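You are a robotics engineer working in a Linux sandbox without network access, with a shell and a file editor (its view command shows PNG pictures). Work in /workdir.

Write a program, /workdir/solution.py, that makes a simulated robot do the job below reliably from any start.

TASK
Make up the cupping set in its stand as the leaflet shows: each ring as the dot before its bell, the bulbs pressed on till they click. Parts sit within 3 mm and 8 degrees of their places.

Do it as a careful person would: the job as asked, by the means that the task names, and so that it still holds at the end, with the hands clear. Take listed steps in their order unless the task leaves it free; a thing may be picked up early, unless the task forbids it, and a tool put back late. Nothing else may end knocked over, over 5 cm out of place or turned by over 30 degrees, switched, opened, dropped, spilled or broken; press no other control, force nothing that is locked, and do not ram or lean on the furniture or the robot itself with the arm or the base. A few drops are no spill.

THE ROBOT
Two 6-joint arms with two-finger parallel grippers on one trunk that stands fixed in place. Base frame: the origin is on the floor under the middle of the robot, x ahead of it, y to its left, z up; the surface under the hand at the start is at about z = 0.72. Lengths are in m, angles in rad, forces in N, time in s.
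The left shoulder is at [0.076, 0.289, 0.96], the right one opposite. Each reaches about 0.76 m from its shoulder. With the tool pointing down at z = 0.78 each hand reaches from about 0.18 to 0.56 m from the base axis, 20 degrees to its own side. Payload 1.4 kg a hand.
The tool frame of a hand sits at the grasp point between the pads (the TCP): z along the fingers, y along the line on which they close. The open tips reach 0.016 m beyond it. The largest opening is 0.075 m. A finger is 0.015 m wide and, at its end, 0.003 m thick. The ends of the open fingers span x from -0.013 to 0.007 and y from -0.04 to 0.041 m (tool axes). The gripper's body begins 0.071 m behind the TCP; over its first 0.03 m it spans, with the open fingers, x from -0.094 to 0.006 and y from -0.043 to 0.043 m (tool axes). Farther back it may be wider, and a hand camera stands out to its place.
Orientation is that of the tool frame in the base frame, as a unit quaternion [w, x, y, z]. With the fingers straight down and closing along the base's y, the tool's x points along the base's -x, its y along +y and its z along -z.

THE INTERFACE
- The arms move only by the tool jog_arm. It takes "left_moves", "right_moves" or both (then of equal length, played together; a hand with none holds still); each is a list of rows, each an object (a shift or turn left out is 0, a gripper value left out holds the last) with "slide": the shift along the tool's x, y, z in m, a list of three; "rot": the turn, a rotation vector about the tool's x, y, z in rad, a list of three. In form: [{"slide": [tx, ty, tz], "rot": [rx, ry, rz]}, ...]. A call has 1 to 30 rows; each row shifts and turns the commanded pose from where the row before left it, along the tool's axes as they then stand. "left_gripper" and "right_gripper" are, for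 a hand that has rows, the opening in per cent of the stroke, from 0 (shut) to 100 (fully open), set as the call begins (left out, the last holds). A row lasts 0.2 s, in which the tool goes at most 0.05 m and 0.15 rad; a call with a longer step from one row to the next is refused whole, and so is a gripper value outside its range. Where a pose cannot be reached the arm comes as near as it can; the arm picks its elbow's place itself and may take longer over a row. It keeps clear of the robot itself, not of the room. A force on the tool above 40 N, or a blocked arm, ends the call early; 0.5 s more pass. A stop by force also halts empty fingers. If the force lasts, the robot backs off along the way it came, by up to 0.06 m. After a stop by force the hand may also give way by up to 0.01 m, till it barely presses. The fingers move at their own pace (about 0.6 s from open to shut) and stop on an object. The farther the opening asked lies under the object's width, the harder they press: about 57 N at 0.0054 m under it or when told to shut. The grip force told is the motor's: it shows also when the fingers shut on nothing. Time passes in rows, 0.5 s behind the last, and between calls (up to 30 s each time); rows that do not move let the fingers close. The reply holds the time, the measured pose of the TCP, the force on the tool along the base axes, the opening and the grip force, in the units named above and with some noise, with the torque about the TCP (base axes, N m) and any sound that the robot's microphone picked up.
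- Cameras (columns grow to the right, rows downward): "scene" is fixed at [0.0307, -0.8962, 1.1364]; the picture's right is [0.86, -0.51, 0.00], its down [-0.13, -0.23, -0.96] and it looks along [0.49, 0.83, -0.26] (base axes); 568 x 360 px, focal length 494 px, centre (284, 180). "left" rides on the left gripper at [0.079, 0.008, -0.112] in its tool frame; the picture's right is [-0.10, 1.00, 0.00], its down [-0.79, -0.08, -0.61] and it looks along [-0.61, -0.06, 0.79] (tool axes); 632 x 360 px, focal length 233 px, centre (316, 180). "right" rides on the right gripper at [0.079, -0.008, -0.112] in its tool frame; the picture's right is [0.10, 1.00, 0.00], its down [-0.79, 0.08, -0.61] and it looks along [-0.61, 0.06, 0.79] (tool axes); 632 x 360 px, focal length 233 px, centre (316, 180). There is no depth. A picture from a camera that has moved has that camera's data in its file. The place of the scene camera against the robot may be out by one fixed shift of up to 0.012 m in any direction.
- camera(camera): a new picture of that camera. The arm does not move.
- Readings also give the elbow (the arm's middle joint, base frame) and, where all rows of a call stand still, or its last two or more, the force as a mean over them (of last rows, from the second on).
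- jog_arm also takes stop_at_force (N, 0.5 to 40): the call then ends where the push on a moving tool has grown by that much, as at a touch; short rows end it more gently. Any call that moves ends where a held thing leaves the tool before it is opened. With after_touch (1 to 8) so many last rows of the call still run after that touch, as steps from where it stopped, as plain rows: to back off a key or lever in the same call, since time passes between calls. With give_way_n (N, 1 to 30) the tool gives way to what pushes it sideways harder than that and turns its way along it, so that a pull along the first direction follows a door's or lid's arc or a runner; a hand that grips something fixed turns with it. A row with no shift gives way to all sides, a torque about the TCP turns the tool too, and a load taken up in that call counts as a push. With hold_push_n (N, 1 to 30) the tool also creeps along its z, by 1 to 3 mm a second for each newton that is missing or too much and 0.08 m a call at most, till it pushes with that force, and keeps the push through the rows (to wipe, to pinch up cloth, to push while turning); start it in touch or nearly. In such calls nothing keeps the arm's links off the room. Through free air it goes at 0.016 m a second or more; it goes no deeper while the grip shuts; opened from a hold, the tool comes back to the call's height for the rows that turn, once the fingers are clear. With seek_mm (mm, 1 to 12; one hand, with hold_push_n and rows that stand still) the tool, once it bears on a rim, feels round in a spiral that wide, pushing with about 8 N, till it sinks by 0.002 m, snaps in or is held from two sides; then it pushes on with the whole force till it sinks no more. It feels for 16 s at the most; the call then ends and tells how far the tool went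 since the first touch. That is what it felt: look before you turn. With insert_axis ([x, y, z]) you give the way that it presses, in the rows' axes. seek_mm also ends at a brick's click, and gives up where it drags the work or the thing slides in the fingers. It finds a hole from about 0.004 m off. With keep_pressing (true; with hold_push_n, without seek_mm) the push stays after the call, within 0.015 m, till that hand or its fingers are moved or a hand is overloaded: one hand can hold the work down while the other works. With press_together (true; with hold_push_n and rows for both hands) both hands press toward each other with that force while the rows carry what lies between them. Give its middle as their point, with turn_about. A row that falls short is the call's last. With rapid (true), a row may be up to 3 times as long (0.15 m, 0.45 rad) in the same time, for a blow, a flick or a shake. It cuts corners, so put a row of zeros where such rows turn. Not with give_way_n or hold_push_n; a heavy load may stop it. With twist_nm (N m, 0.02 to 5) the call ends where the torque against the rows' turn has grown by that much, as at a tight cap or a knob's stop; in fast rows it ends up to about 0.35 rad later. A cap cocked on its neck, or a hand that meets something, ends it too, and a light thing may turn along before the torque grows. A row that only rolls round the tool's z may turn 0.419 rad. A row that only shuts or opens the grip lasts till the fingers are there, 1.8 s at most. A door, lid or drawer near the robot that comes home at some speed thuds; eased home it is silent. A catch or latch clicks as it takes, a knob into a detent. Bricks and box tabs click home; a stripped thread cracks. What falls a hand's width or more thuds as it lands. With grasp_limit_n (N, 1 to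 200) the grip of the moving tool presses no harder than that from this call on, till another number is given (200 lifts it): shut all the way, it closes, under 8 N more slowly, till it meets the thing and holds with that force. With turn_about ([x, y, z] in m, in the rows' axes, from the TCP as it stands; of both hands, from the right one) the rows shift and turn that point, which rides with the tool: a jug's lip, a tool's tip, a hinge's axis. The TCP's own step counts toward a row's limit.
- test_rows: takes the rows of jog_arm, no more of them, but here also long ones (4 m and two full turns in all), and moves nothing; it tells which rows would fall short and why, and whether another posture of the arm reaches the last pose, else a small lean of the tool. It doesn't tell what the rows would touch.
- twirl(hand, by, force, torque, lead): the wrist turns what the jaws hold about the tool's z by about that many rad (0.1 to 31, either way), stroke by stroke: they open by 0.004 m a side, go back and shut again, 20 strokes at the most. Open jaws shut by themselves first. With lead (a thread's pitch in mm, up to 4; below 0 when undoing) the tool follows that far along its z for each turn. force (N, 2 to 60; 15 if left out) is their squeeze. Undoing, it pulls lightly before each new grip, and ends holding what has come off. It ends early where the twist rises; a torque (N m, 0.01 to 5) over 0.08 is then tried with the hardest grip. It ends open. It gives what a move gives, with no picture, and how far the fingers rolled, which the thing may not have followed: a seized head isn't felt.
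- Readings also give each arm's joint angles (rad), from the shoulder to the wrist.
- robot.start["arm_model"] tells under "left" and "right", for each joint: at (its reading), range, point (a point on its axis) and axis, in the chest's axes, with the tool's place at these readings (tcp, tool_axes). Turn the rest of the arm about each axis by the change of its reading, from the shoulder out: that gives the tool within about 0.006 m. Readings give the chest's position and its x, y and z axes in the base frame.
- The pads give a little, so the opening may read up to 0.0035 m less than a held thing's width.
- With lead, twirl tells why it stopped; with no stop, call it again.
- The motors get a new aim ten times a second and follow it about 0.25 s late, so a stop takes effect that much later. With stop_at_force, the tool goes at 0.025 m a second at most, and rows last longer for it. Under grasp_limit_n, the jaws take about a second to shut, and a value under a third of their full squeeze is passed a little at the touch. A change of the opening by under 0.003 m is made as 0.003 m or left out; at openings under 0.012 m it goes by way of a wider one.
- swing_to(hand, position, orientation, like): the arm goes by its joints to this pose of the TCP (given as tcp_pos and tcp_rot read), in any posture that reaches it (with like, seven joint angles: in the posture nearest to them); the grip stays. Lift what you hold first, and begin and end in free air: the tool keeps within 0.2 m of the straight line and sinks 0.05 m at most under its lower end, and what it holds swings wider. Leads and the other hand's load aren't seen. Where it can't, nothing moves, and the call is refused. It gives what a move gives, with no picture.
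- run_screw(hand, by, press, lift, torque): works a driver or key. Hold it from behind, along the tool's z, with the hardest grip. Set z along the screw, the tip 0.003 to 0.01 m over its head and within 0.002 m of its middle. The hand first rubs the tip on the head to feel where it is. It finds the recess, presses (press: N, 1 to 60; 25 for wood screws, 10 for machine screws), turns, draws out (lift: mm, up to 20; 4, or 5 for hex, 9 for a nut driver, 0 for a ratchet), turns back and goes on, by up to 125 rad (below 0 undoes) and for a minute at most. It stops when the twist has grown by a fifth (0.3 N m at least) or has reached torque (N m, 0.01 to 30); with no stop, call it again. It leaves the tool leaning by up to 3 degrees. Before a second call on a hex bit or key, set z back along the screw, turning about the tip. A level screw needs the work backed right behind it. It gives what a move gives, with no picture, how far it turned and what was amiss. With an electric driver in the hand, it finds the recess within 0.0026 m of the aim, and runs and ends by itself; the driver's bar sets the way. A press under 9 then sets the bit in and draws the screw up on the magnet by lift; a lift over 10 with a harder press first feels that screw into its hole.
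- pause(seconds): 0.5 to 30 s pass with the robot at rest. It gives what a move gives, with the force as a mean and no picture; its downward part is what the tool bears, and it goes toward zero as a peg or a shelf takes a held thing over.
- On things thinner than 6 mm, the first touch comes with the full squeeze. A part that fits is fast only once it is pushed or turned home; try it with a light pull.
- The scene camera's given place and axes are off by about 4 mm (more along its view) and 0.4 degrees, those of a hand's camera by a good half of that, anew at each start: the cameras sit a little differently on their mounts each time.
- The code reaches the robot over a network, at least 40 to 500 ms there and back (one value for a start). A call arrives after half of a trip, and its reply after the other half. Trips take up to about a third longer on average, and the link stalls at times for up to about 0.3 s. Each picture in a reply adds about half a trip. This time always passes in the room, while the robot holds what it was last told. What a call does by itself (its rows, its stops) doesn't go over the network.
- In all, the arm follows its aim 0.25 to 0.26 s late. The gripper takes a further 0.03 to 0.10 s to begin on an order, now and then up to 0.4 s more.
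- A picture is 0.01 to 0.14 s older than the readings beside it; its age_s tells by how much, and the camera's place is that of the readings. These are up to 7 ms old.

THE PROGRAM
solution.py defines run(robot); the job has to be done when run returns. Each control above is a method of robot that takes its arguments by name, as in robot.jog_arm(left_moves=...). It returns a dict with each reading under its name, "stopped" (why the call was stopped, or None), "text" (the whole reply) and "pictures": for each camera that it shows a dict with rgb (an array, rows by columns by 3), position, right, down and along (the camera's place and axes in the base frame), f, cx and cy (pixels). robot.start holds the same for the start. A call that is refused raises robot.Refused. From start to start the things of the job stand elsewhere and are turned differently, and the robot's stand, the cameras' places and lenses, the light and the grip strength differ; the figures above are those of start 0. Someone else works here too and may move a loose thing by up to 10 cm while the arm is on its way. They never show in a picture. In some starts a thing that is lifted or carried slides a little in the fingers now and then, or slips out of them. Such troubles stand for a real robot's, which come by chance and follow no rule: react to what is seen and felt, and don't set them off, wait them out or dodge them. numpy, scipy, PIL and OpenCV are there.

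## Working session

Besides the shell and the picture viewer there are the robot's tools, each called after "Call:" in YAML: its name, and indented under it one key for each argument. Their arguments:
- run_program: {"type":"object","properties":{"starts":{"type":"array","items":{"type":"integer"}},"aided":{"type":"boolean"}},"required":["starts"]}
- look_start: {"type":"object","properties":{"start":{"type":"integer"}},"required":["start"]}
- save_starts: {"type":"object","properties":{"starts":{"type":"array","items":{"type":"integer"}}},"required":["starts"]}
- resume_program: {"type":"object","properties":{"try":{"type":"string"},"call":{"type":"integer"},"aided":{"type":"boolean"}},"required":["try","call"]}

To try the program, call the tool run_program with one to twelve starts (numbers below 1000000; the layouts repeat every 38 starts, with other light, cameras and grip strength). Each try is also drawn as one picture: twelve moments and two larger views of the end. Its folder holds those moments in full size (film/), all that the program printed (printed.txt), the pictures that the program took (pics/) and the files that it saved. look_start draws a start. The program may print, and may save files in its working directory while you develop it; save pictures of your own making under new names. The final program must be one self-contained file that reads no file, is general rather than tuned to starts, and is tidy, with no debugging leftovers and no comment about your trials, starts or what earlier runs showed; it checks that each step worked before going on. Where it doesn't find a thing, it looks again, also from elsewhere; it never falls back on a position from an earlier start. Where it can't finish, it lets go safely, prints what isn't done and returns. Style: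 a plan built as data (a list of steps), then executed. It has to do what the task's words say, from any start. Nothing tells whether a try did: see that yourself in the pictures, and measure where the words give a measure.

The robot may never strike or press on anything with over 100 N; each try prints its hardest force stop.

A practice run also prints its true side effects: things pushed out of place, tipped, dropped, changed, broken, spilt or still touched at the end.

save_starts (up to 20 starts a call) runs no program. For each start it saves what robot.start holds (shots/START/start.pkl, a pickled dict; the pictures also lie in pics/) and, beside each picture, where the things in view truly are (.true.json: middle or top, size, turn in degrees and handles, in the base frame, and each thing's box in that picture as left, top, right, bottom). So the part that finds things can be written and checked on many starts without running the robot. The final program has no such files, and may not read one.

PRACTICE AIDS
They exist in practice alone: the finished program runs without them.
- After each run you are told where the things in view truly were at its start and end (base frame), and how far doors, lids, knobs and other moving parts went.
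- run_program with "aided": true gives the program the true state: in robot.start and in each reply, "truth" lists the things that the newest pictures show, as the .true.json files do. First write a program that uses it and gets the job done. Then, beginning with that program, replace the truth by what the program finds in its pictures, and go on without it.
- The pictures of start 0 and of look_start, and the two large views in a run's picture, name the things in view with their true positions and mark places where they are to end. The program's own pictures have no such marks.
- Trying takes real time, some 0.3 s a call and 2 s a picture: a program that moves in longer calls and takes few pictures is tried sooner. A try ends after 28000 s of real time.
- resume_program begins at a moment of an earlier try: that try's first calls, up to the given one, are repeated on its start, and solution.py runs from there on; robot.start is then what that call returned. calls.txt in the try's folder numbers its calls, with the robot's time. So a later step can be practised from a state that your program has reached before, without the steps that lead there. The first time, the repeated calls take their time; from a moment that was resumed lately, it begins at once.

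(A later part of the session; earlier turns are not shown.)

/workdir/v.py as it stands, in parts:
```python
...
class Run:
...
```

View /workdir/runs/023_start1/film.png

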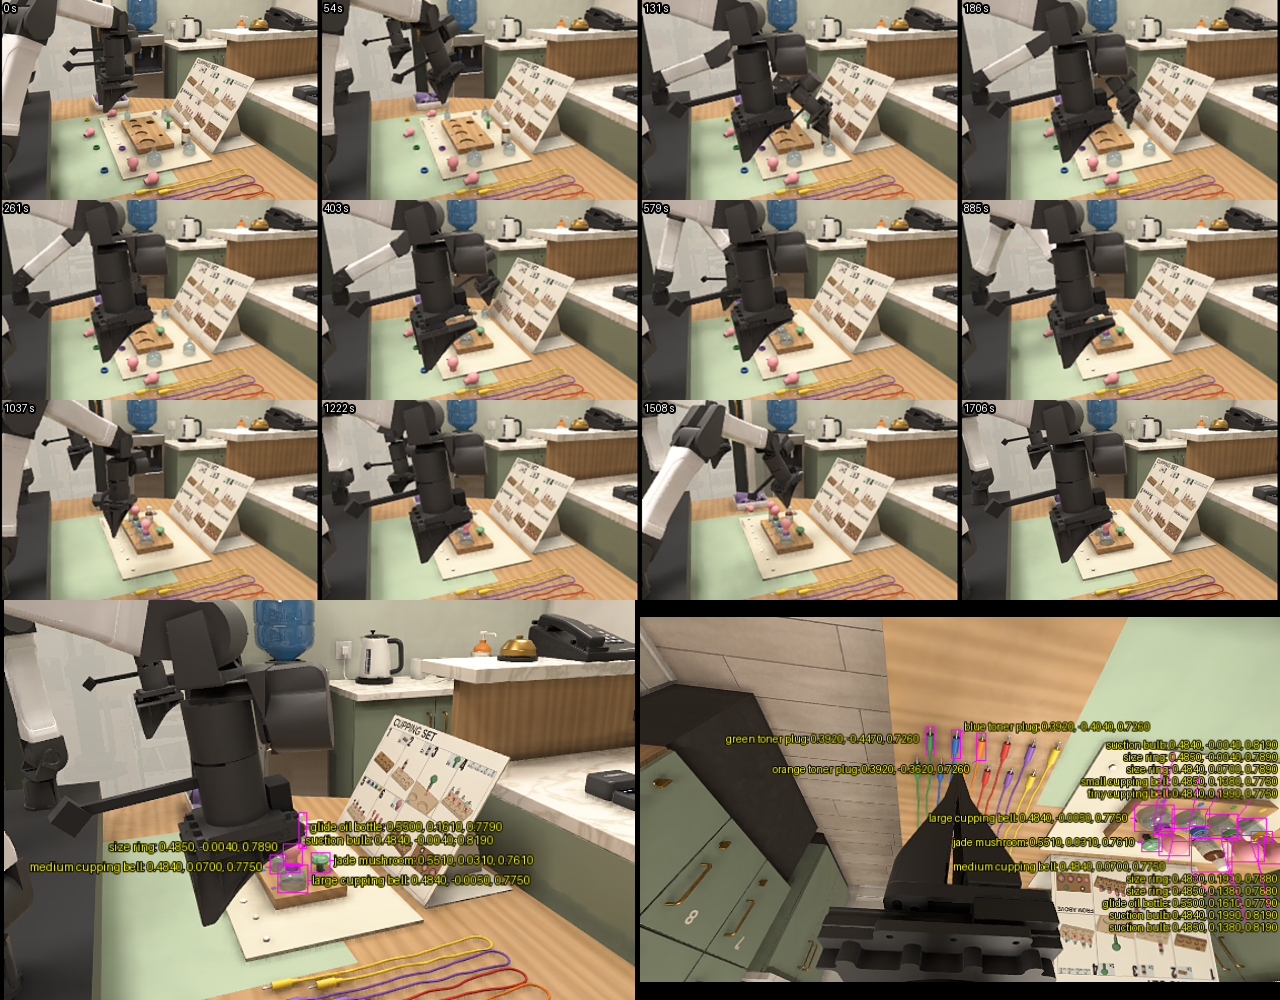

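```bash
cd /workdir && grep "stock bulb" runs/023_start1/out.txt | cut -c1-120 | sed -n '1,10p'; grep "=====" runs/023_start1/out.txt | cut -c1-110; python - <<'E'
from v import *
R=Run('023_start1');last=None
for n,w in R.V.items():
    for t in w['truth']:
        if 'bulb' in t['name'] and 'centre' in t and t['centre'][1]>.27:
            k=tuple(np.round(t['centre'],2))
            if k!=last: print(n,R.calls[n-1][2].get('time'),t['centre'],t['yaw'],t['tilt']);last=k
names={t['name']:t for w in R.V.values() for t in w['truth']}
for k,t in names.items():
    if not any(x in k for x in('bell','ring','bulb','plug')): print(k,{a:b for a,b in t.items() if a not in('name','box')})
E
```

```text
32 88s   stock bulb at [ -71.9 -290.3   16.7] t75 err [-0.9 -0.3  0.7] true t75 0.87
32 88s   stock bulb at [-87.4 243.3  24.3] t75 err [0.6 0.3 0.3] true t75 0.86
32 88s   stock bulb at [-108.4 -215.4   31.5] t0 err [-0.4 -0.4  0.5] true t0 0.85
32 88s   stock bulb at [-209.4   94.2   16.3] t76 err [-0.4  0.2  0.3] true t75 0.78
323 560s   stock bulb at [-209.2   93.9   16.4] t75 err [-0.2 -0.1  0.4] true t75 0.79
323 560s   stock bulb at [ -71.3 -290.4   16.6] t75 err [-0.3 -0.4  0.6] true t75 0.75
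323 560s   stock bulb at [-108.2 -215.5   31.5] t0 err [-0.2 -0.5  0.5] true t0 0.68
323 560s   stock bulb at [-79.8 330.1  19.7] t111 err [0.2 1.1 0.7] true t113 0.68
684 1096s   stock bulb at [-80.2 330.   19.7] t111 err [-0.2  1.   0.7] true t113 0.69
713 1171s   stock bulb at [-80.4 329.9  19.8] t111 err [-0.4  0.9  0.8] true t113 0.72
32 88s ===== oil bottle left grip 48 50/-36 50/22 to [44. 70.] cost 1.9 cpu 24
71 168s ===== mushroom left grip 39 35/-27 35/-14 to [ 44. -60.] cost 1.0 cpu 30
122 239s ===== tiny bell left grip 15 0/-17 0/-25 to [-22. 108.] cost 0.7 cpu 35
159 289s ===== large bell right grip 15 15/-2 15/-28 to [-22. -96.] cost 0.9 cpu 38
193 342s ===== medium bell right grip 15 30/-32 30/-18 to [-22. -21.] cost 1.4 cpu 41
231 392s ===== small bell left grip 15 35/-27 35/23 to [-22.  47.] cost 1.7 cpu 43
292 478s ===== yellow ring left grip 5 0/39 0/-28 to [-22. 108.] cost 1.6 cpu 47
323 560s ===== yellow ring left grip 5 0/40 0/-27 to [-22. 108.] cost 1.6 cpu 56
355 615s ===== green ring left grip 5 0/13 0/-33 to [-22.  47.] cost 2.0 cpu 59
439 712s ===== blue ring left grip 5 0/-34 0/-34 to [-22. -21.] cost 2.7 cpu 63
472 756s ===== purple ring left grip 5 3/-21 10/-33 to [-22. -96.] cost 3.3 cpu 65
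521 822s ===== bulb right grip 29 15/21 15/-35 to [-22. -96.] cost 0.4 cpu 72
551 873s ===== bulb left grip 29 25/17 50/42 to [-22. 108.] cost 1.3 cpu 76
625 968s ===== bulb right grip 29 15/-29 60/3 to [-22.  47.] cost 1.4 cpu 79
4 None [0.422, 0.333, 0.744] -172.0 75
45 None [0.43, 0.419, 0.739] -98.0 113
glide oil bottle {'centre': [0.55, 0.161, 0.779], 'size': [0.033, 0.033, 0.086], 'yaw': 53.0, 'tilt': 0, 'foot_top_z': [0.736, 0.822]}
jade mushroom {'centre': [0.551, 0.031, 0.761], 'size': [0.038, 0.038, 0.05], 'yaw': 85.0, 'tilt': 0, 'foot_top_z': [0.736, 0.786]}
cupping stand {'centre': [0.507, 0.091, 0.74], 'size': [0.27, 0.136, 0.024], 'yaw': -90.0, 'tilt': 0, 'foot_top_z': [0.728, 0.752]}
parts board {'centre': [0.515, 0.09, 0.73], 'size': [0.5, 0.31, 0.02], 'yaw': -90.0, 'tilt': 0, 'foot_top_z': [0.72, 0.74]}
purple face towel {'centre': [0.45, 0.526, 0.743], 'corners': [[0.522, 0.593, 0.736], [0.378, 0.604, 0.728], [0.372, 0.447, 0.739], [0.518, 0.448, 0.741]], 'top_z': 0.779, 'own_corners': [[0.378, 0.604, 0.728], [0.372, 0.447, 0.739], [0.514, 0.455, 0.753], [0.466, 0.582, 0.763]], 'lies_open': 0.29}
yellow toner lead {'centre': [0.593, -0.244, 0.722], 'corners': [[0.733, -0.231, 0.722], [0.416, -0.234, 0.726], [0.416, -0.234, 0.726], [0.736, -0.257, 0.722]], 'top_z': 0.726}
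purple toner lead {'centre': [0.593, -0.287, 0.722], 'corners': [[0.733, -0.274, 0.722], [0.416, -0.277, 0.726], [0.416, -0.277, 0.726], [0.736, -0.299, 0.722]], 'top_z': 0.726}
cupping leaflet {'centre': [0.79, 0.09, 0.853], 'size': [0.42, 0.193, 0.265], 'yaw': -90.0, 'tilt': 0, 'foot_top_z': [0.72, 0.985]}
white towel dish {'centre': [0.45, 0.525, 0.74], 'size': [0.17, 0.17, 0.04], 'yaw': -90.0, 'tilt': 0, 'foot_top_z': [0.72, 0.76]}
```

```bash
cd /workdir && awk '$1>=60 && $1<=172' runs/023_start0/out.txt | grep -v "stock" | cut -c1-150 | head -64
```

```text
61 142s   pushed [0.5 1.1 0.5]
61 142s   bears [0.5 1.1 0.5]
65 147s   stand now [0.4 0.4] 0.4
66 148s placed oil bottle at [44.4 70.7 58.6] t1 err [ 0.4  0.7 -0.4] true t0 57/57 0.50 0.4 
66 148s ===== mushroom left grip 39 50/-13 50/-30 to [ 44. -60.] cost 1.8 cpu 32
69 164s   stand now [0.2 0.4] 0.0
69 164s refit mushroom at [114.4 131.4  33. ] t0 err [ 1.4 -0.6 -0. ] true t0 61/100 0.73 1.0 
72 169s refit mushroom at [115.7 130.4  33. ] t0 err [ 2.7 -1.6 -0. ] true t0 54/100 0.66 1.0 
75 171s refit mushroom at [117.3 129.5  33. ] t0 err [ 4.3 -2.5 -0. ] true t0 41/100 0.00 0.0 
77 173s at [ 0.2 -0.2  1.5]
78 175s shut 0.0362 0.0376 45.4 [28.5 -0.  28.4] [-43.8  -0.2 -37. ]
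79 175s held mushroom at [117.4 129.5  33.2] t0 err [ 4.4 -2.5  0.2] true t0 0/0 0.00 0.0 hand [ 9.4  0.  12.3] [-43.8  -0.2 -37. ]
81 176s held mushroom at [112.7 131.4  60.8] t1 err [ 4.7 -2.6  0.8] true t1 0/0 0.51 0.8 hand [ 9.4  0.  12.3] [-43.8  -0.2 -37. ]
83 179s held mushroom at [ 42.3 -57.7  87.5] t1 err [ 4.3 -2.7  0.5] true t1 64/0 0.50 0.8 hand [ 9.4  0.  12.3] [-43.8  -0.2 -37. ]
86 182s held mushroom at [ 44.1 -59.9  58.6] t6 err [ 5.1 -3.9  0.6] true t6 63/0 0.40 0.8 hand [ 9.4  0.  12.3] [-43.8  -0.2 -37. ]
92 188s   landed [-3.1  4.5 -1.6]
94 191s   drawn [ 0.3 -2.5 -1.8]
98 196s   pushed [  2.   -2.3 -15.1]
98 196s   bears [  2.   -2.3 -15.1]
102 202s   stand now [-0.9  2. ] 0.7
102 202s held mushroom at [ 40.5 -60.4  63.9] t7 err [ 4.5 -3.4  0.9] true t7 67/0 0.47 0.8 hand [ 9.4  0.  12.3] [-43.8  -0.2 -37. ]
109 209s   landed [-5.4  4.6 -0.9]
111 212s   drawn [-2.5  1.6 -2.1]
115 218s   pushed [  1.4  -3.5 -15. ]
115 218s   bears [  1.4  -3.5 -15. ]
119 224s held mushroom at [ 40.3 -59.   58.3] t7 err [ 4.3 -4.   0.3] true t6 67/0 0.45 0.8 hand [ 9.4  0.  12.3] [-43.8  -0.2 -37. ]
124 228s   landed [-1.8  4.3 -1.6]
126 232s   drawn [-0.9 -2.3 -1.8]
130 237s   pushed [  2.   -2.3 -15. ]
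130 237s   bears [  2.   -2.3 -15. ]
134 243s held mushroom at [ 41.3 -57.9  61. ] t7 err [ 4.3 -3.9  1. ] true t6 71/0 0.45 0.8 hand [ 9.4  0.  12.3] [-43.8  -0.2 -37. ]
141 250s   landed [-7.1  4.3 -1.1]
143 253s   drawn [-2.  -0.9 -1.9]
147 259s   pushed [  0.6  -3.9 -14.9]
147 259s   bears [  0.6  -3.9 -14.9]
151 265s held mushroom at [ 44.2 -59.3  58.2] t7 err [ 4.2 -4.3  0.2] true t6 72/0 0.46 0.8 hand [ 9.4  0.  12.3] [-43.8  -0.2 -37. ]
158 271s   landed [-3.4  1.9 -0.7]
160 274s   drawn [ 1.3 -1.6 -1.6]
164 280s   pushed [  3.2  -5.8 -14.9]
164 280s   bears [  3.2  -5.8 -14.9]
166 284s SETBACK the mushroom doesn't go in
169 287s   stand now [0.4 0.1] -0.3
169 287s held mushroom at [ 42.  -58.2  96.1] t2 err [ 4.  -4.2  0.1] true t3 68/0 0.61 0.8 hand [ 9.4  0.  12.3] [-43.8  -0.2 -37. ]
172 296s held mushroom at [-63.2 220.8  61.5] t1 err [ 5.8 -2.2  0.5] true t2 61/0 0.59 0.8 hand [ 9.4  0.  12.3] [-43.8  -0.2 -37. ]
```

```bash
cd /workdir && wc -l src/*.py && cat build.py && cat solution.py
```

```text
  149 src/a_geom.py
  224 src/b_pic.py
   78 src/c_parts.py
  341 src/c_sight.py
  120 src/d_hand.py
  259 src/e_arm.py
  260 src/f_plan.py
  398 src/g_job.py
  133 src/h_steps.py
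 1962 total
import glob,sys
open('/workdir/main.py','w').write(''.join(open(f).read() for f in sorted(glob.glob('/workdir/src/*.py'))).rstrip('\n')+'\n')
import sys; sys.path.insert(0,'/workdir')
import main,dev
def run(robot): dev.run_logged(main,robot)
```

```bash
cd /workdir && cat src/a_geom.py src/b_pic.py src/c_parts.py
```

```text
import contextlib
import copy
import functools
import itertools
from dataclasses import dataclass

import cv2
import numpy as np
from scipy.optimize import linear_sum_assignment
from scipy.spatial.transform import Rotation

# ---------------------------------------------------------------- poses

UP = np.array([0.0, 0.0, 1.0])
DOWN = np.diag([-1.0, 1.0, -1.0])  # tool axes with the fingers straight down
DEG = np.pi / 180


def turn(axis, angle):
    """Rotation matrices about axis 0, 1 or 2, for one angle or an array of them."""
    c, s = np.cos(angle), np.sin(angle)
    i, j = (axis + 1) % 3, (axis + 2) % 3
    R = np.zeros(np.shape(angle) + (3, 3))
    R[..., axis, axis] = 1
    R[..., i, i] = R[..., j, j] = c
    R[..., j, i], R[..., i, j] = s, -s
    return R


def pose(R=np.eye(3), p=(0, 0, 0)):
    T = np.zeros(np.broadcast_shapes(np.shape(R)[:-2], np.shape(p)[:-1]) + (4, 4))
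    T[..., :3, :3], T[..., :3, 3], T[..., 3, 3] = R, p, 1
    return T


def shifted(T, shift):
    return pose(T[..., :3, :3], T[..., :3, 3] + shift)


def inv(T):
    return np.linalg.inv(T)


def from_twist(v):
    return pose(Rotation.from_rotvec(v[3:]).as_matrix(), v[:3])


def to_twist(T):
    return np.r_[T[:3, 3], Rotation.from_matrix(T[:3, :3]).as_rotvec()]


def carry(T, points):
    return points @ np.swapaxes(T[..., :3, :3], -1, -2) + T[..., None, :3, 3]


def in_frame(T, points):
    return (points - T[:3, 3]) @ T[:3, :3]


def norm(v):
    return np.linalg.norm(v, axis=-1)


def unit(v):
    return v / (norm(v)[..., None] + 1e-12)


def angle_between(a, b):
    return np.arccos(np.clip(np.sum(unit(a) * unit(b), -1), -1, 1))


def tool_pose(p, heading, tilt):
    """Fingers leaning from straight down towards `heading` by `tilt`, closing on a level line."""
    return pose(turn(2, heading) @ turn(1, -tilt) @ DOWN, p)


def moved(P, pivot, change):
    """The pose shifted, and turned about the pivot, along the axes that it is given in."""
    R = Rotation.from_rotvec(change[3:]).as_matrix()
    return pose(R @ P[:3, :3], R @ (P[:3, 3] - pivot) + pivot + change[:3])


def difference(goal, T):
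    return np.r_[goal[:3, 3] - T[:3, 3], to_twist(goal @ inv(T))[3:]]


# ---------------------------------------------------------------- the arm's chain
# Angles are counted from the posture with a square elbow and the fingers down. The chain starts
# on the first joint's axis at the height of the shoulder.

JOINT_AXES = (2, 1, 1, 1, 0, 2)
LINKS = np.array([(0, 0, 0), (.02, 0, 0), (0, 0, .264), (.245, 0, .06), (0, 0, -.0739), (0, 0, 0)])
FLANGE = pose(DOWN, (-.044, 0, -.1664))
LOW = np.array([-2.5, -1.535, -1.535, -3.106, -1.53, -2.059])
HIGH = np.array([2.5, 2.059, 1.483, -.035, 1.53, 2.059])
STIFFNESS = np.array([80, 75, 80, 12, 12, 12])  # N m per rad
MASSES = ((1.3, (0, 0, .13)), (1.0, (.12, 0, .05)), (.45, (0, 0, -.04)), (.4, (0, 0, 0)), (.7, (0, 0, -.06)))


def chain(q):
    """The frames of the six joints and of the tool."""
    frames, T = [], np.eye(4)
    for j, axis in enumerate(JOINT_AXES):
        T = T @ pose(turn(axis, q[..., j]), LINKS[j])
        frames.append(T)
    return frames + [T @ FLANGE]


def forward(q):
    return chain(q)[-1]


def jacobian(q):
    """The tool's shift and turn per joint angle, in the chain's base axes."""
    frames = chain(q)
    axes = np.array([F[:3, a] for F, a in zip(frames, JOINT_AXES)])
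    levers = frames[-1][:3, 3] - np.array([F[:3, 3] for F in frames[:6]])
    return np.hstack([np.cross(axes, levers), axes]).T


def backward(T):
    """Joint angles with the elbow up for tool poses; NaN where out of reach."""
    R = T[..., :3, :3]
    wrist = T[..., :3, 3] - .044 * R[..., 0] - .1664 * R[..., 2]
    swing = np.arctan2(wrist[..., 1], wrist[..., 0])
    Q = turn(2, -swing) @ R @ DOWN
    pitch = np.arctan2(Q[..., 0, 2], Q[..., 2, 2])
    x = norm(wrist[..., :2]) + .0739 * np.sin(pitch) - .02
    z = wrist[..., 2] + .0739 * np.cos(pitch)
    upper, fore = .264, np.hypot(.245, .06)
    c = (x * x + z * z - upper ** 2 - fore ** 2) / (2 * upper * fore)
    elbow = np.where(abs(c) < 1, np.arccos(np.clip(c, -1, 1)), np.nan)
    shoulder = np.arctan2(x, z) - np.arctan2(fore * np.sin(elbow), upper + fore * c)
    elbow = elbow - np.arctan2(.245, .06)
    return np.stack([swing, shoulder, elbow, pitch - shoulder - elbow,
                     -np.arcsin(np.clip(Q[..., 1, 2], -1, 1)), np.arctan2(Q[..., 1, 0], Q[..., 1, 1])], -1)


def weight_torques(q):
    frames = chain(q)
    torques = np.zeros(q.shape)
    for k, (mass, centre) in enumerate(MASSES, 1):
        at = frames[k][..., :3, :3] @ np.array(centre, float) + frames[k][..., :3, 3]
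        for j in range(1, k + 1):
            moment = np.cross(at - frames[j][..., :3, 3], -9.81 * mass * UP)
            torques[..., j] += np.sum(moment * frames[j][..., :3, JOINT_AXES[j]], -1)
    return torques


# ---------------------------------------------------------------- the stand and its board
# The world frame has its origin on the floor under the stand's place on the board, x towards its back row.
# The board is fixed. The stand may slide, so it has a pose of its own.

TABLE_Z, BOARD_Z, STAND_Z = .720, .728, .752
STAND = (-.068, .068, -.135, .135)
BOARD = (-.150, .160, -.250, .250)
PEGS = (-.123, -.101, -.225, .225)  # a row of low pegs on the board
SEAT_X, DOT_X, DOT_RADIUS, SEAT_DEPTH = -.022, -.059, .005, .007
SEAT_Y = (.108, .047, -.021, -.096)
BELL_RADII = (.015, .019, .023, .027)
BOTTLE_HOLE, MUSHROOM_HOLE = (.044, .070, .0168), (.044, -.060, .0068)


def inside(box, p, margin=0.0):
    return ((p[..., 0] > box[0] - margin) & (p[..., 0] < box[1] + margin)
            & (p[..., 1] > box[2] - margin) & (p[..., 1] < box[3] + margin))


def ground(p, stand):
    return np.where(inside(STAND, in_frame(stand, p)), STAND_Z, np.where(inside(BOARD, p), BOARD_Z, TABLE_Z))


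def box_distance(box, top, p):
    gaps = np.stack([np.maximum(box[0] - p[..., 0], p[..., 0] - box[1]),
                     np.maximum(box[2] - p[..., 1], p[..., 1] - box[3]), p[..., 2] - top], -1)
    return norm(np.maximum(gaps, 0)) + np.minimum(gaps.max(-1), 0)


def circle(count):
    t = (np.arange(count) + .5) * 2 * np.pi / count
    return np.c_[np.cos(t), np.sin(t), 0 * t]


def landmark_edges():
    """Points on the edges of the stand and the board, with their outward direction and kind."""
    points, outward, kinds = [], [], []

    def add(p, out, kind):
        points.append(p)
        outward.append(np.broadcast_to(out, p.shape))
        kinds.extend([kind] * len(p))

    for (x0, x1, y0, y1), z, kind, step in ((STAND, STAND_Z, "stand", .006), (BOARD, BOARD_Z, "board", .008)):
        corners = np.array([(x0, y0, z), (x1, y0, z), (x1, y1, z), (x0, y1, z)])
        for a, b in zip(corners, np.roll(corners, -1, 0)):
            share = np.linspace(0, 1, int(norm(b - a) / step))[1:-1, None]
            add(a + share * (b - a), np.cross(unit(b - a), UP), kind)
    for y, radius in zip(SEAT_Y, BELL_RADII):
        add((SEAT_X, y, STAND_Z) + (radius + .0003) * circle(30), circle(30), "hole")
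        add((DOT_X, y, STAND_Z) + DOT_RADIUS * circle(12), circle(12), "dot")
    for x, y, radius in (BOTTLE_HOLE, MUSHROOM_HOLE):
        add((x, y, STAND_Z) + radius * circle(24), circle(24), "hole")
    return np.vstack(points), np.vstack(outward), np.array(kinds)


EDGE_POINTS, EDGE_OUTWARD, EDGE_KINDS = landmark_edges()


# ---------------------------------------------------------------- pictures

class View:
    """A picture of a hand's camera, with the poses of the camera and the stand and the pixels that the hand hides."""

    def __init__(self, picture, camera, stand):
        self.rgb = cv2.GaussianBlur(picture["rgb"].astype(np.float32), (0, 0), .6)
        self.f, self.centre = picture["f"], np.array([picture["cx"], picture["cy"]])
        self.size = np.array(self.rgb.shape[1::-1])
        self.camera, self.stand = camera, stand
        self.hidden = np.zeros(self.rgb.shape[:2], np.uint8)
        self.maps = {}
        self.blur = .0004  # how far an outline as a whole may be off in it

    def project(self, points, camera=None):
        camera = self.camera if camera is None else camera
        c = (points - camera[:3, 3]) @ camera[:3, :3]
        return c[..., :2] / np.maximum(c[..., 2:], 1e-3) * self.f + self.centre

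    def sample(self, image, pixels):
        flat = np.clip(pixels.reshape(-1, 2) - .5, -10, 5000).astype(np.float32)
        padded = np.resize(flat, (len(flat) // 1000 + 1, 1000, 2))
        values = cv2.remap(image, padded, None, cv2.INTER_LINEAR, borderMode=cv2.BORDER_REPLICATE)
        return values.reshape(-1, *image.shape[2:])[:len(flat)].reshape(pixels.shape[:-1] + image.shape[2:])

    def open_at(self, pixels, hidden=None):
        within = np.all((pixels > 3) & (pixels < self.size - 3), -1)
        index = np.clip(pixels, 0, self.size - 1).astype(int)
        return within & ((self.hidden if hidden is None else hidden)[index[..., 1], index[..., 0]] == 0)

    def paint(self, mask, points, margin):
        """Marks the convex outline of the points, grown by `margin` pixels."""
        ahead = (points - self.camera[:3, 3]) @ self.camera[:3, 2] > .01
        if ahead.sum() > 2:
            hull = cv2.convexHull(np.clip(self.project(points[ahead]), -3000, 3000).astype(np.int32))
            cv2.fillConvexPoly(mask, hull, 1)
            cv2.polylines(mask, [hull], True, 1, 2 * margin + 1)

    def behind_stand(self, points):
        points = in_frame(self.stand, points)
        ray = in_frame(self.stand, self.camera[:3, 3]) - points
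        share = (STAND_Z - points[..., 2:]) / ray[..., 2:]
        blocked = inside(STAND, points + share * ray, .001) | inside(STAND, points + share / 2 * ray)
        return blocked & (share[..., 0] > 0)

    def across(self, points, along, out, camera):
        """Where edge points show, and the directions in the picture that cross the edge outwards."""
        pixels = self.project(points, camera)
        normals = unit(self.project(points + 1e-4 * along, camera) - pixels)[:, ::-1] * (1, -1)
        outward = np.sum((self.project(points + 1e-4 * out, camera) - pixels) * normals, 1)
        return pixels, normals * np.where(outward < 0, -1, 1)[:, None]

    def profiles(self, image, pixels, normals, reach):
        """Values across edges, from inside to outside, in steps of half a pixel."""
        steps = np.arange(-reach - 1, reach + 1.01, .5)
        across = pixels[:, None] + steps[:, None] * normals[:, None]
        along = (normals[:, ::-1] * (1, -1))[:, None]
        return sum(self.sample(image, across + k * along) for k in (-1, 0, 1)) / 3


def strongest(response, reach, least):
    """Where each row of edge responses peaks, in pixels from its middle, and whether it does."""
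    steps = np.linspace(-reach, reach, response.shape[1])
    best = np.clip(np.argmax(response * np.exp(-.3 * (steps / reach) ** 2), 1), 1, len(steps) - 2)
    a, b, c = (response[np.arange(len(best)), best + k] for k in (-1, 0, 1))
    return steps[best] + .25 * (a - c) / np.minimum(a - 2 * b + c, -1e-6), (b >= a) & (b >= c) & (b > least)


def robust_fit(misses, start, information, scale, rounds=3):
    """Gauss-Newton fit of small changes to edge misses in pixels, with a prior at zero.

    Returns the changes, the misses left and the information that the edges alone give."""
    x = np.array(start, float)
    for _ in range(rounds):
        r = misses(x)
        J = np.array([misses(x + 1e-5 * e) - r for e in np.eye(len(x))]).T / 1e-5
        weights = 1 / (1 + (r / scale) ** 2) ** 2 / max(scale, .7) ** 2
        H = J.T @ (J * weights[:, None])
        x = x - np.linalg.solve(H + information, J.T @ (weights * r) + information @ x)
    return x, misses(x), H


@dataclass
class Sighting:
    camera: np.ndarray
    stand: np.ndarray
    information: np.ndarray  # on the camera's pose, from the edges alone
    fitting: int  # edge points
    in_sight: int

    def good(self):
        return self.fitting > max(25, .5 * self.in_sight)


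def track_stand(view, camera, spread, reaches, hidden=None, stand=None, slide=1e-6):
    """Fits the poses of the camera and the stand to the edges of the stand and the board.

    `spread` is the covariance of `camera`, and the stand may be some `slide` metres off its pose."""
    view = copy.copy(view)
    view.camera, view.stand = camera, view.stand if stand is None else stand
    prior = np.diag(np.r_[np.zeros(6), np.array([slide, slide, 8 * slide]) ** -2])
    prior[:6, :6] = inv(spread)
    on_board = EDGE_KINDS[:, None] == "board"

    def stand_for(x):
        return view.stand @ pose(turn(2, x[8]), (x[6], x[7], 0))

    def points_for(x):
        return np.where(on_board, EDGE_POINTS, carry(stand_for(x), EDGE_POINTS))

    x, H, fitting, chosen = np.zeros(9), np.zeros((9, 9)), 0, []
    outward = np.where(on_board, EDGE_OUTWARD, EDGE_OUTWARD @ view.stand[:3, :3].T)
    facing = np.sum(unit(camera[:3, 3] - points_for(x)) * outward, 1)
    usable = ~((EDGE_KINDS == "hole") & (facing > -.15)) & ~(view.behind_stand(EDGE_POINTS) & on_board[:, 0])
    for reach in reaches:
        now = camera @ from_twist(x[:6])
        chosen = np.flatnonzero(usable & view.open_at(view.project(points_for(x), now), hidden))
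        if len(chosen) < 12:
            return Sighting(camera, view.stand, np.zeros((6, 6)), 0, len(chosen))
        pixels, normals = view.across(points_for(x)[chosen], np.cross(UP, outward[chosen]), outward[chosen], now)
        values = view.profiles(view.rgb, pixels, normals, reach)
        step = (values[:, 4:] - values[:, :-4]) / (values.mean(1, keepdims=True) + 15)
        light, kind = step.mean(2), EDGE_KINDS[chosen, None]
        response = np.select([kind == "dot", kind == "hole", (kind == "board") | (facing[chosen, None] > .1)],
                             [1.5 * norm(step - light[..., None]), light, -light], step[..., 2])
        offsets, found = strongest(response, reach, .06)
        which, normals, seen = chosen[found], normals[found], (pixels + offsets[:, None] * normals)[found]
        x, left, H = robust_fit(
            lambda v: np.sum((view.project(points_for(v)[which], camera @ from_twist(v[:6])) - seen) * normals, 1),
            x, prior, reach / 3)
        fitting = int(np.sum(abs(left) < .8))
    return Sighting(camera @ from_twist(x[:6]), stand_for(x), H[:6, :6], fitting, len(chosen))


def wood_scores(view, camera, points, cell):
    """For a level grid of points, how much each looks like the stand's middle: wood with a pale rim all round."""
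    pixels = view.project(points, camera)
    seen = view.open_at(pixels).astype(np.float32)
    rgb = view.sample(view.rgb, pixels) + 10
    warmth = np.log(rgb[..., 0] / rgb[..., 2]) * seen

    def mean(x, y, depth, width):
        size, shift = (int(width / cell), int(depth / cell)), (-round(x / cell), -round(y / cell))
        share = np.roll(cv2.blur(seen, size), shift, (0, 1))
        return np.where(share > .25, np.roll(cv2.blur(warmth, size), shift, (0, 1)) / (share + 1e-6), np.nan)

    wood = np.stack([mean(x, y, .06, .09) for x in (-.034, .034) for y in (-.088, 0, .088)])
    rim = np.stack([mean(-.1, 0, .03, .26), mean(.1, 0, .03, .26), mean(0, -.16, .13, .03), mean(0, .16, .13, .03)])
    contrast = np.nan_to_num(wood[:, None] - rim[None], nan=0)
    return np.minimum(contrast, .7).mean((0, 1)) + .3 * contrast.min((0, 1))


def stand_candidates(view, centre, yaws, nods):
    """Likely poses of the camera against the stand, the best first. The stand is looked for around `centre`."""
    cell, found = .006, []
    grid = np.stack(np.meshgrid(np.arange(-.3, .3, cell), np.arange(-.5, .5, cell), [0], indexing="ij"), -1)[:, :, 0]
    for yaw, nod in itertools.product(yaws, nods):
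        camera = view.camera @ pose(turn(0, nod))
        points = grid @ turn(2, yaw).T + (*centre, STAND_Z - .006)
        scores = wood_scores(view, camera, points, cell)
        best = np.unravel_index(np.argmax(scores), scores.shape)
        found.append((scores[best], inv(pose(turn(2, yaw), points[best] * (1, 1, 0))) @ camera))
    return [camera for _, camera in sorted(found, key=lambda f: -f[0])[:8]]


# ---------------------------------------------------------------- the parts
# Every part is a body of revolution. Its frame sits in the middle of its foot, with z along its axis.

@dataclass(eq=False)
class Shape:
    name: str
    look: str
    pieces: list  # convex pieces, each a list of (height, radius) in mm
    grips: list  # (height, radius) in mm where the fingers take it, and how much the planner dislikes that
    squeeze: float  # N
    give: float = .004  # by how much the opening may read less than its width
    bore: float = 0.0  # radius of a hole right through it
    blank: tuple = ()  # ranges of height that don't have its look

    def __post_init__(self):
        self.pieces = [np.array(p, float) / 1000 for p in self.pieces]
        self.skins = [(p[:, None, 1:] * circle(40) + p[:, None, :1] * UP).reshape(-1, 3) for p in self.pieces]
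        self.skin = np.vstack(self.skins)
        self.profile = np.vstack(self.pieces)
        self.height, self.radius = self.profile.max(0)
        solid = np.zeros((600, 400), np.uint8)  # half millimetres, from 0.1 m under the foot
        for p in self.pieces:
            corners = np.vstack([(p[0, 0], 0), p, (p[-1, 0], 0)])[:, ::-1] * 2000 + (0, 200)
            cv2.fillPoly(solid, [corners.round().astype(np.int32)], 1)
        outer, inner = (cv2.distanceTransform(m, cv2.DIST_L2, 5) for m in (1 - solid, solid))
        self.distances = (outer - np.maximum(inner - 1, 0)) / 2000

    def distance(self, P, points):
        local = in_frame(P, points)
        rows = np.clip(local[..., 2] * 2000 + 200.5, 0, 599).astype(int)
        return self.distances[rows, np.minimum(np.hypot(local[..., 0], local[..., 1]) * 2000 + .5, 399).astype(int)]

    def balls(self):
        z = np.arange(.002, self.height, .006)
        return z[:, None] * UP, np.interp(z, *self.profile[np.argsort(self.profile[:, 0], kind="stable")].T)


def bell(name, radius):
    r = radius * 1000
    dome = [(22 + 20 * np.sin(a), 7.7 + (r - 7.7) * np.cos(a)) for a in np.arange(0, 91, 15) * DEG]
    return Shape(name + " bell", "glass", [[(0, r)] + dome, [(40, 7.7), (51, 7.7)], [(51, 6), (62, 6)]],
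                 [(47, 7.7, .5), (15, r, 0)], 35, blank=((.0015, .006),))


def ring(colour):
    return Shape(colour + " ring", colour, [[(0, 12.3), (10, 12.3)]], [(5, 12.3, 0)], 5, bore=.0083)


BOTTLE = Shape("oil bottle", "brown", [[(0, 14), (2.5, 16), (57, 16), (63, 13), (68, 9)], [(68, 10.7), (86, 10.7)]],
               [(77, 10.7, 0), (48, 16, 0)], 35, blank=((.012, .050), (.067, .1)))
MUSHROOM = Shape("mushroom", "jade", [[(0, 6.5), (34, 6.5)], [(33, 10), (36, 17), (39, 18.8), (44, 16.6), (48, 11), (50, 4)]],
                 [(39, 18.8, 0)], 50)
BULB = Shape("bulb", "pink", [[(0, 10.5), (15, 10.5)],
                              [(29 - 18 * np.cos(a), 18 * np.sin(a)) for a in np.arange(30, 181, 15) * DEG]],
             [(29, 18, 0)], 20, give=.012)
BELLS = [bell(name, r) for name, r in zip(("tiny", "small", "medium", "large"), BELL_RADII)]
RINGS = [ring(colour) for colour in ("yellow", "green", "blue", "purple")]


@dataclass(eq=False)
class Place:
    """Where a part's foot is to go: on the ground, or `depth` into or onto something on the stand, in its frame."""
    pose: np.ndarray
    depth: float = 0.0
    hole: bool = False


@dataclass(eq=False)
class Part:
    shape: Shape
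    pose: np.ndarray = None  # None while it is lost
    place: Place = None  # None while it is loose
    clicked: bool = False

    def middle(self):
        return self.pose[:3, 3] + self.pose[:3, 2] * self.shape.height / 2
```

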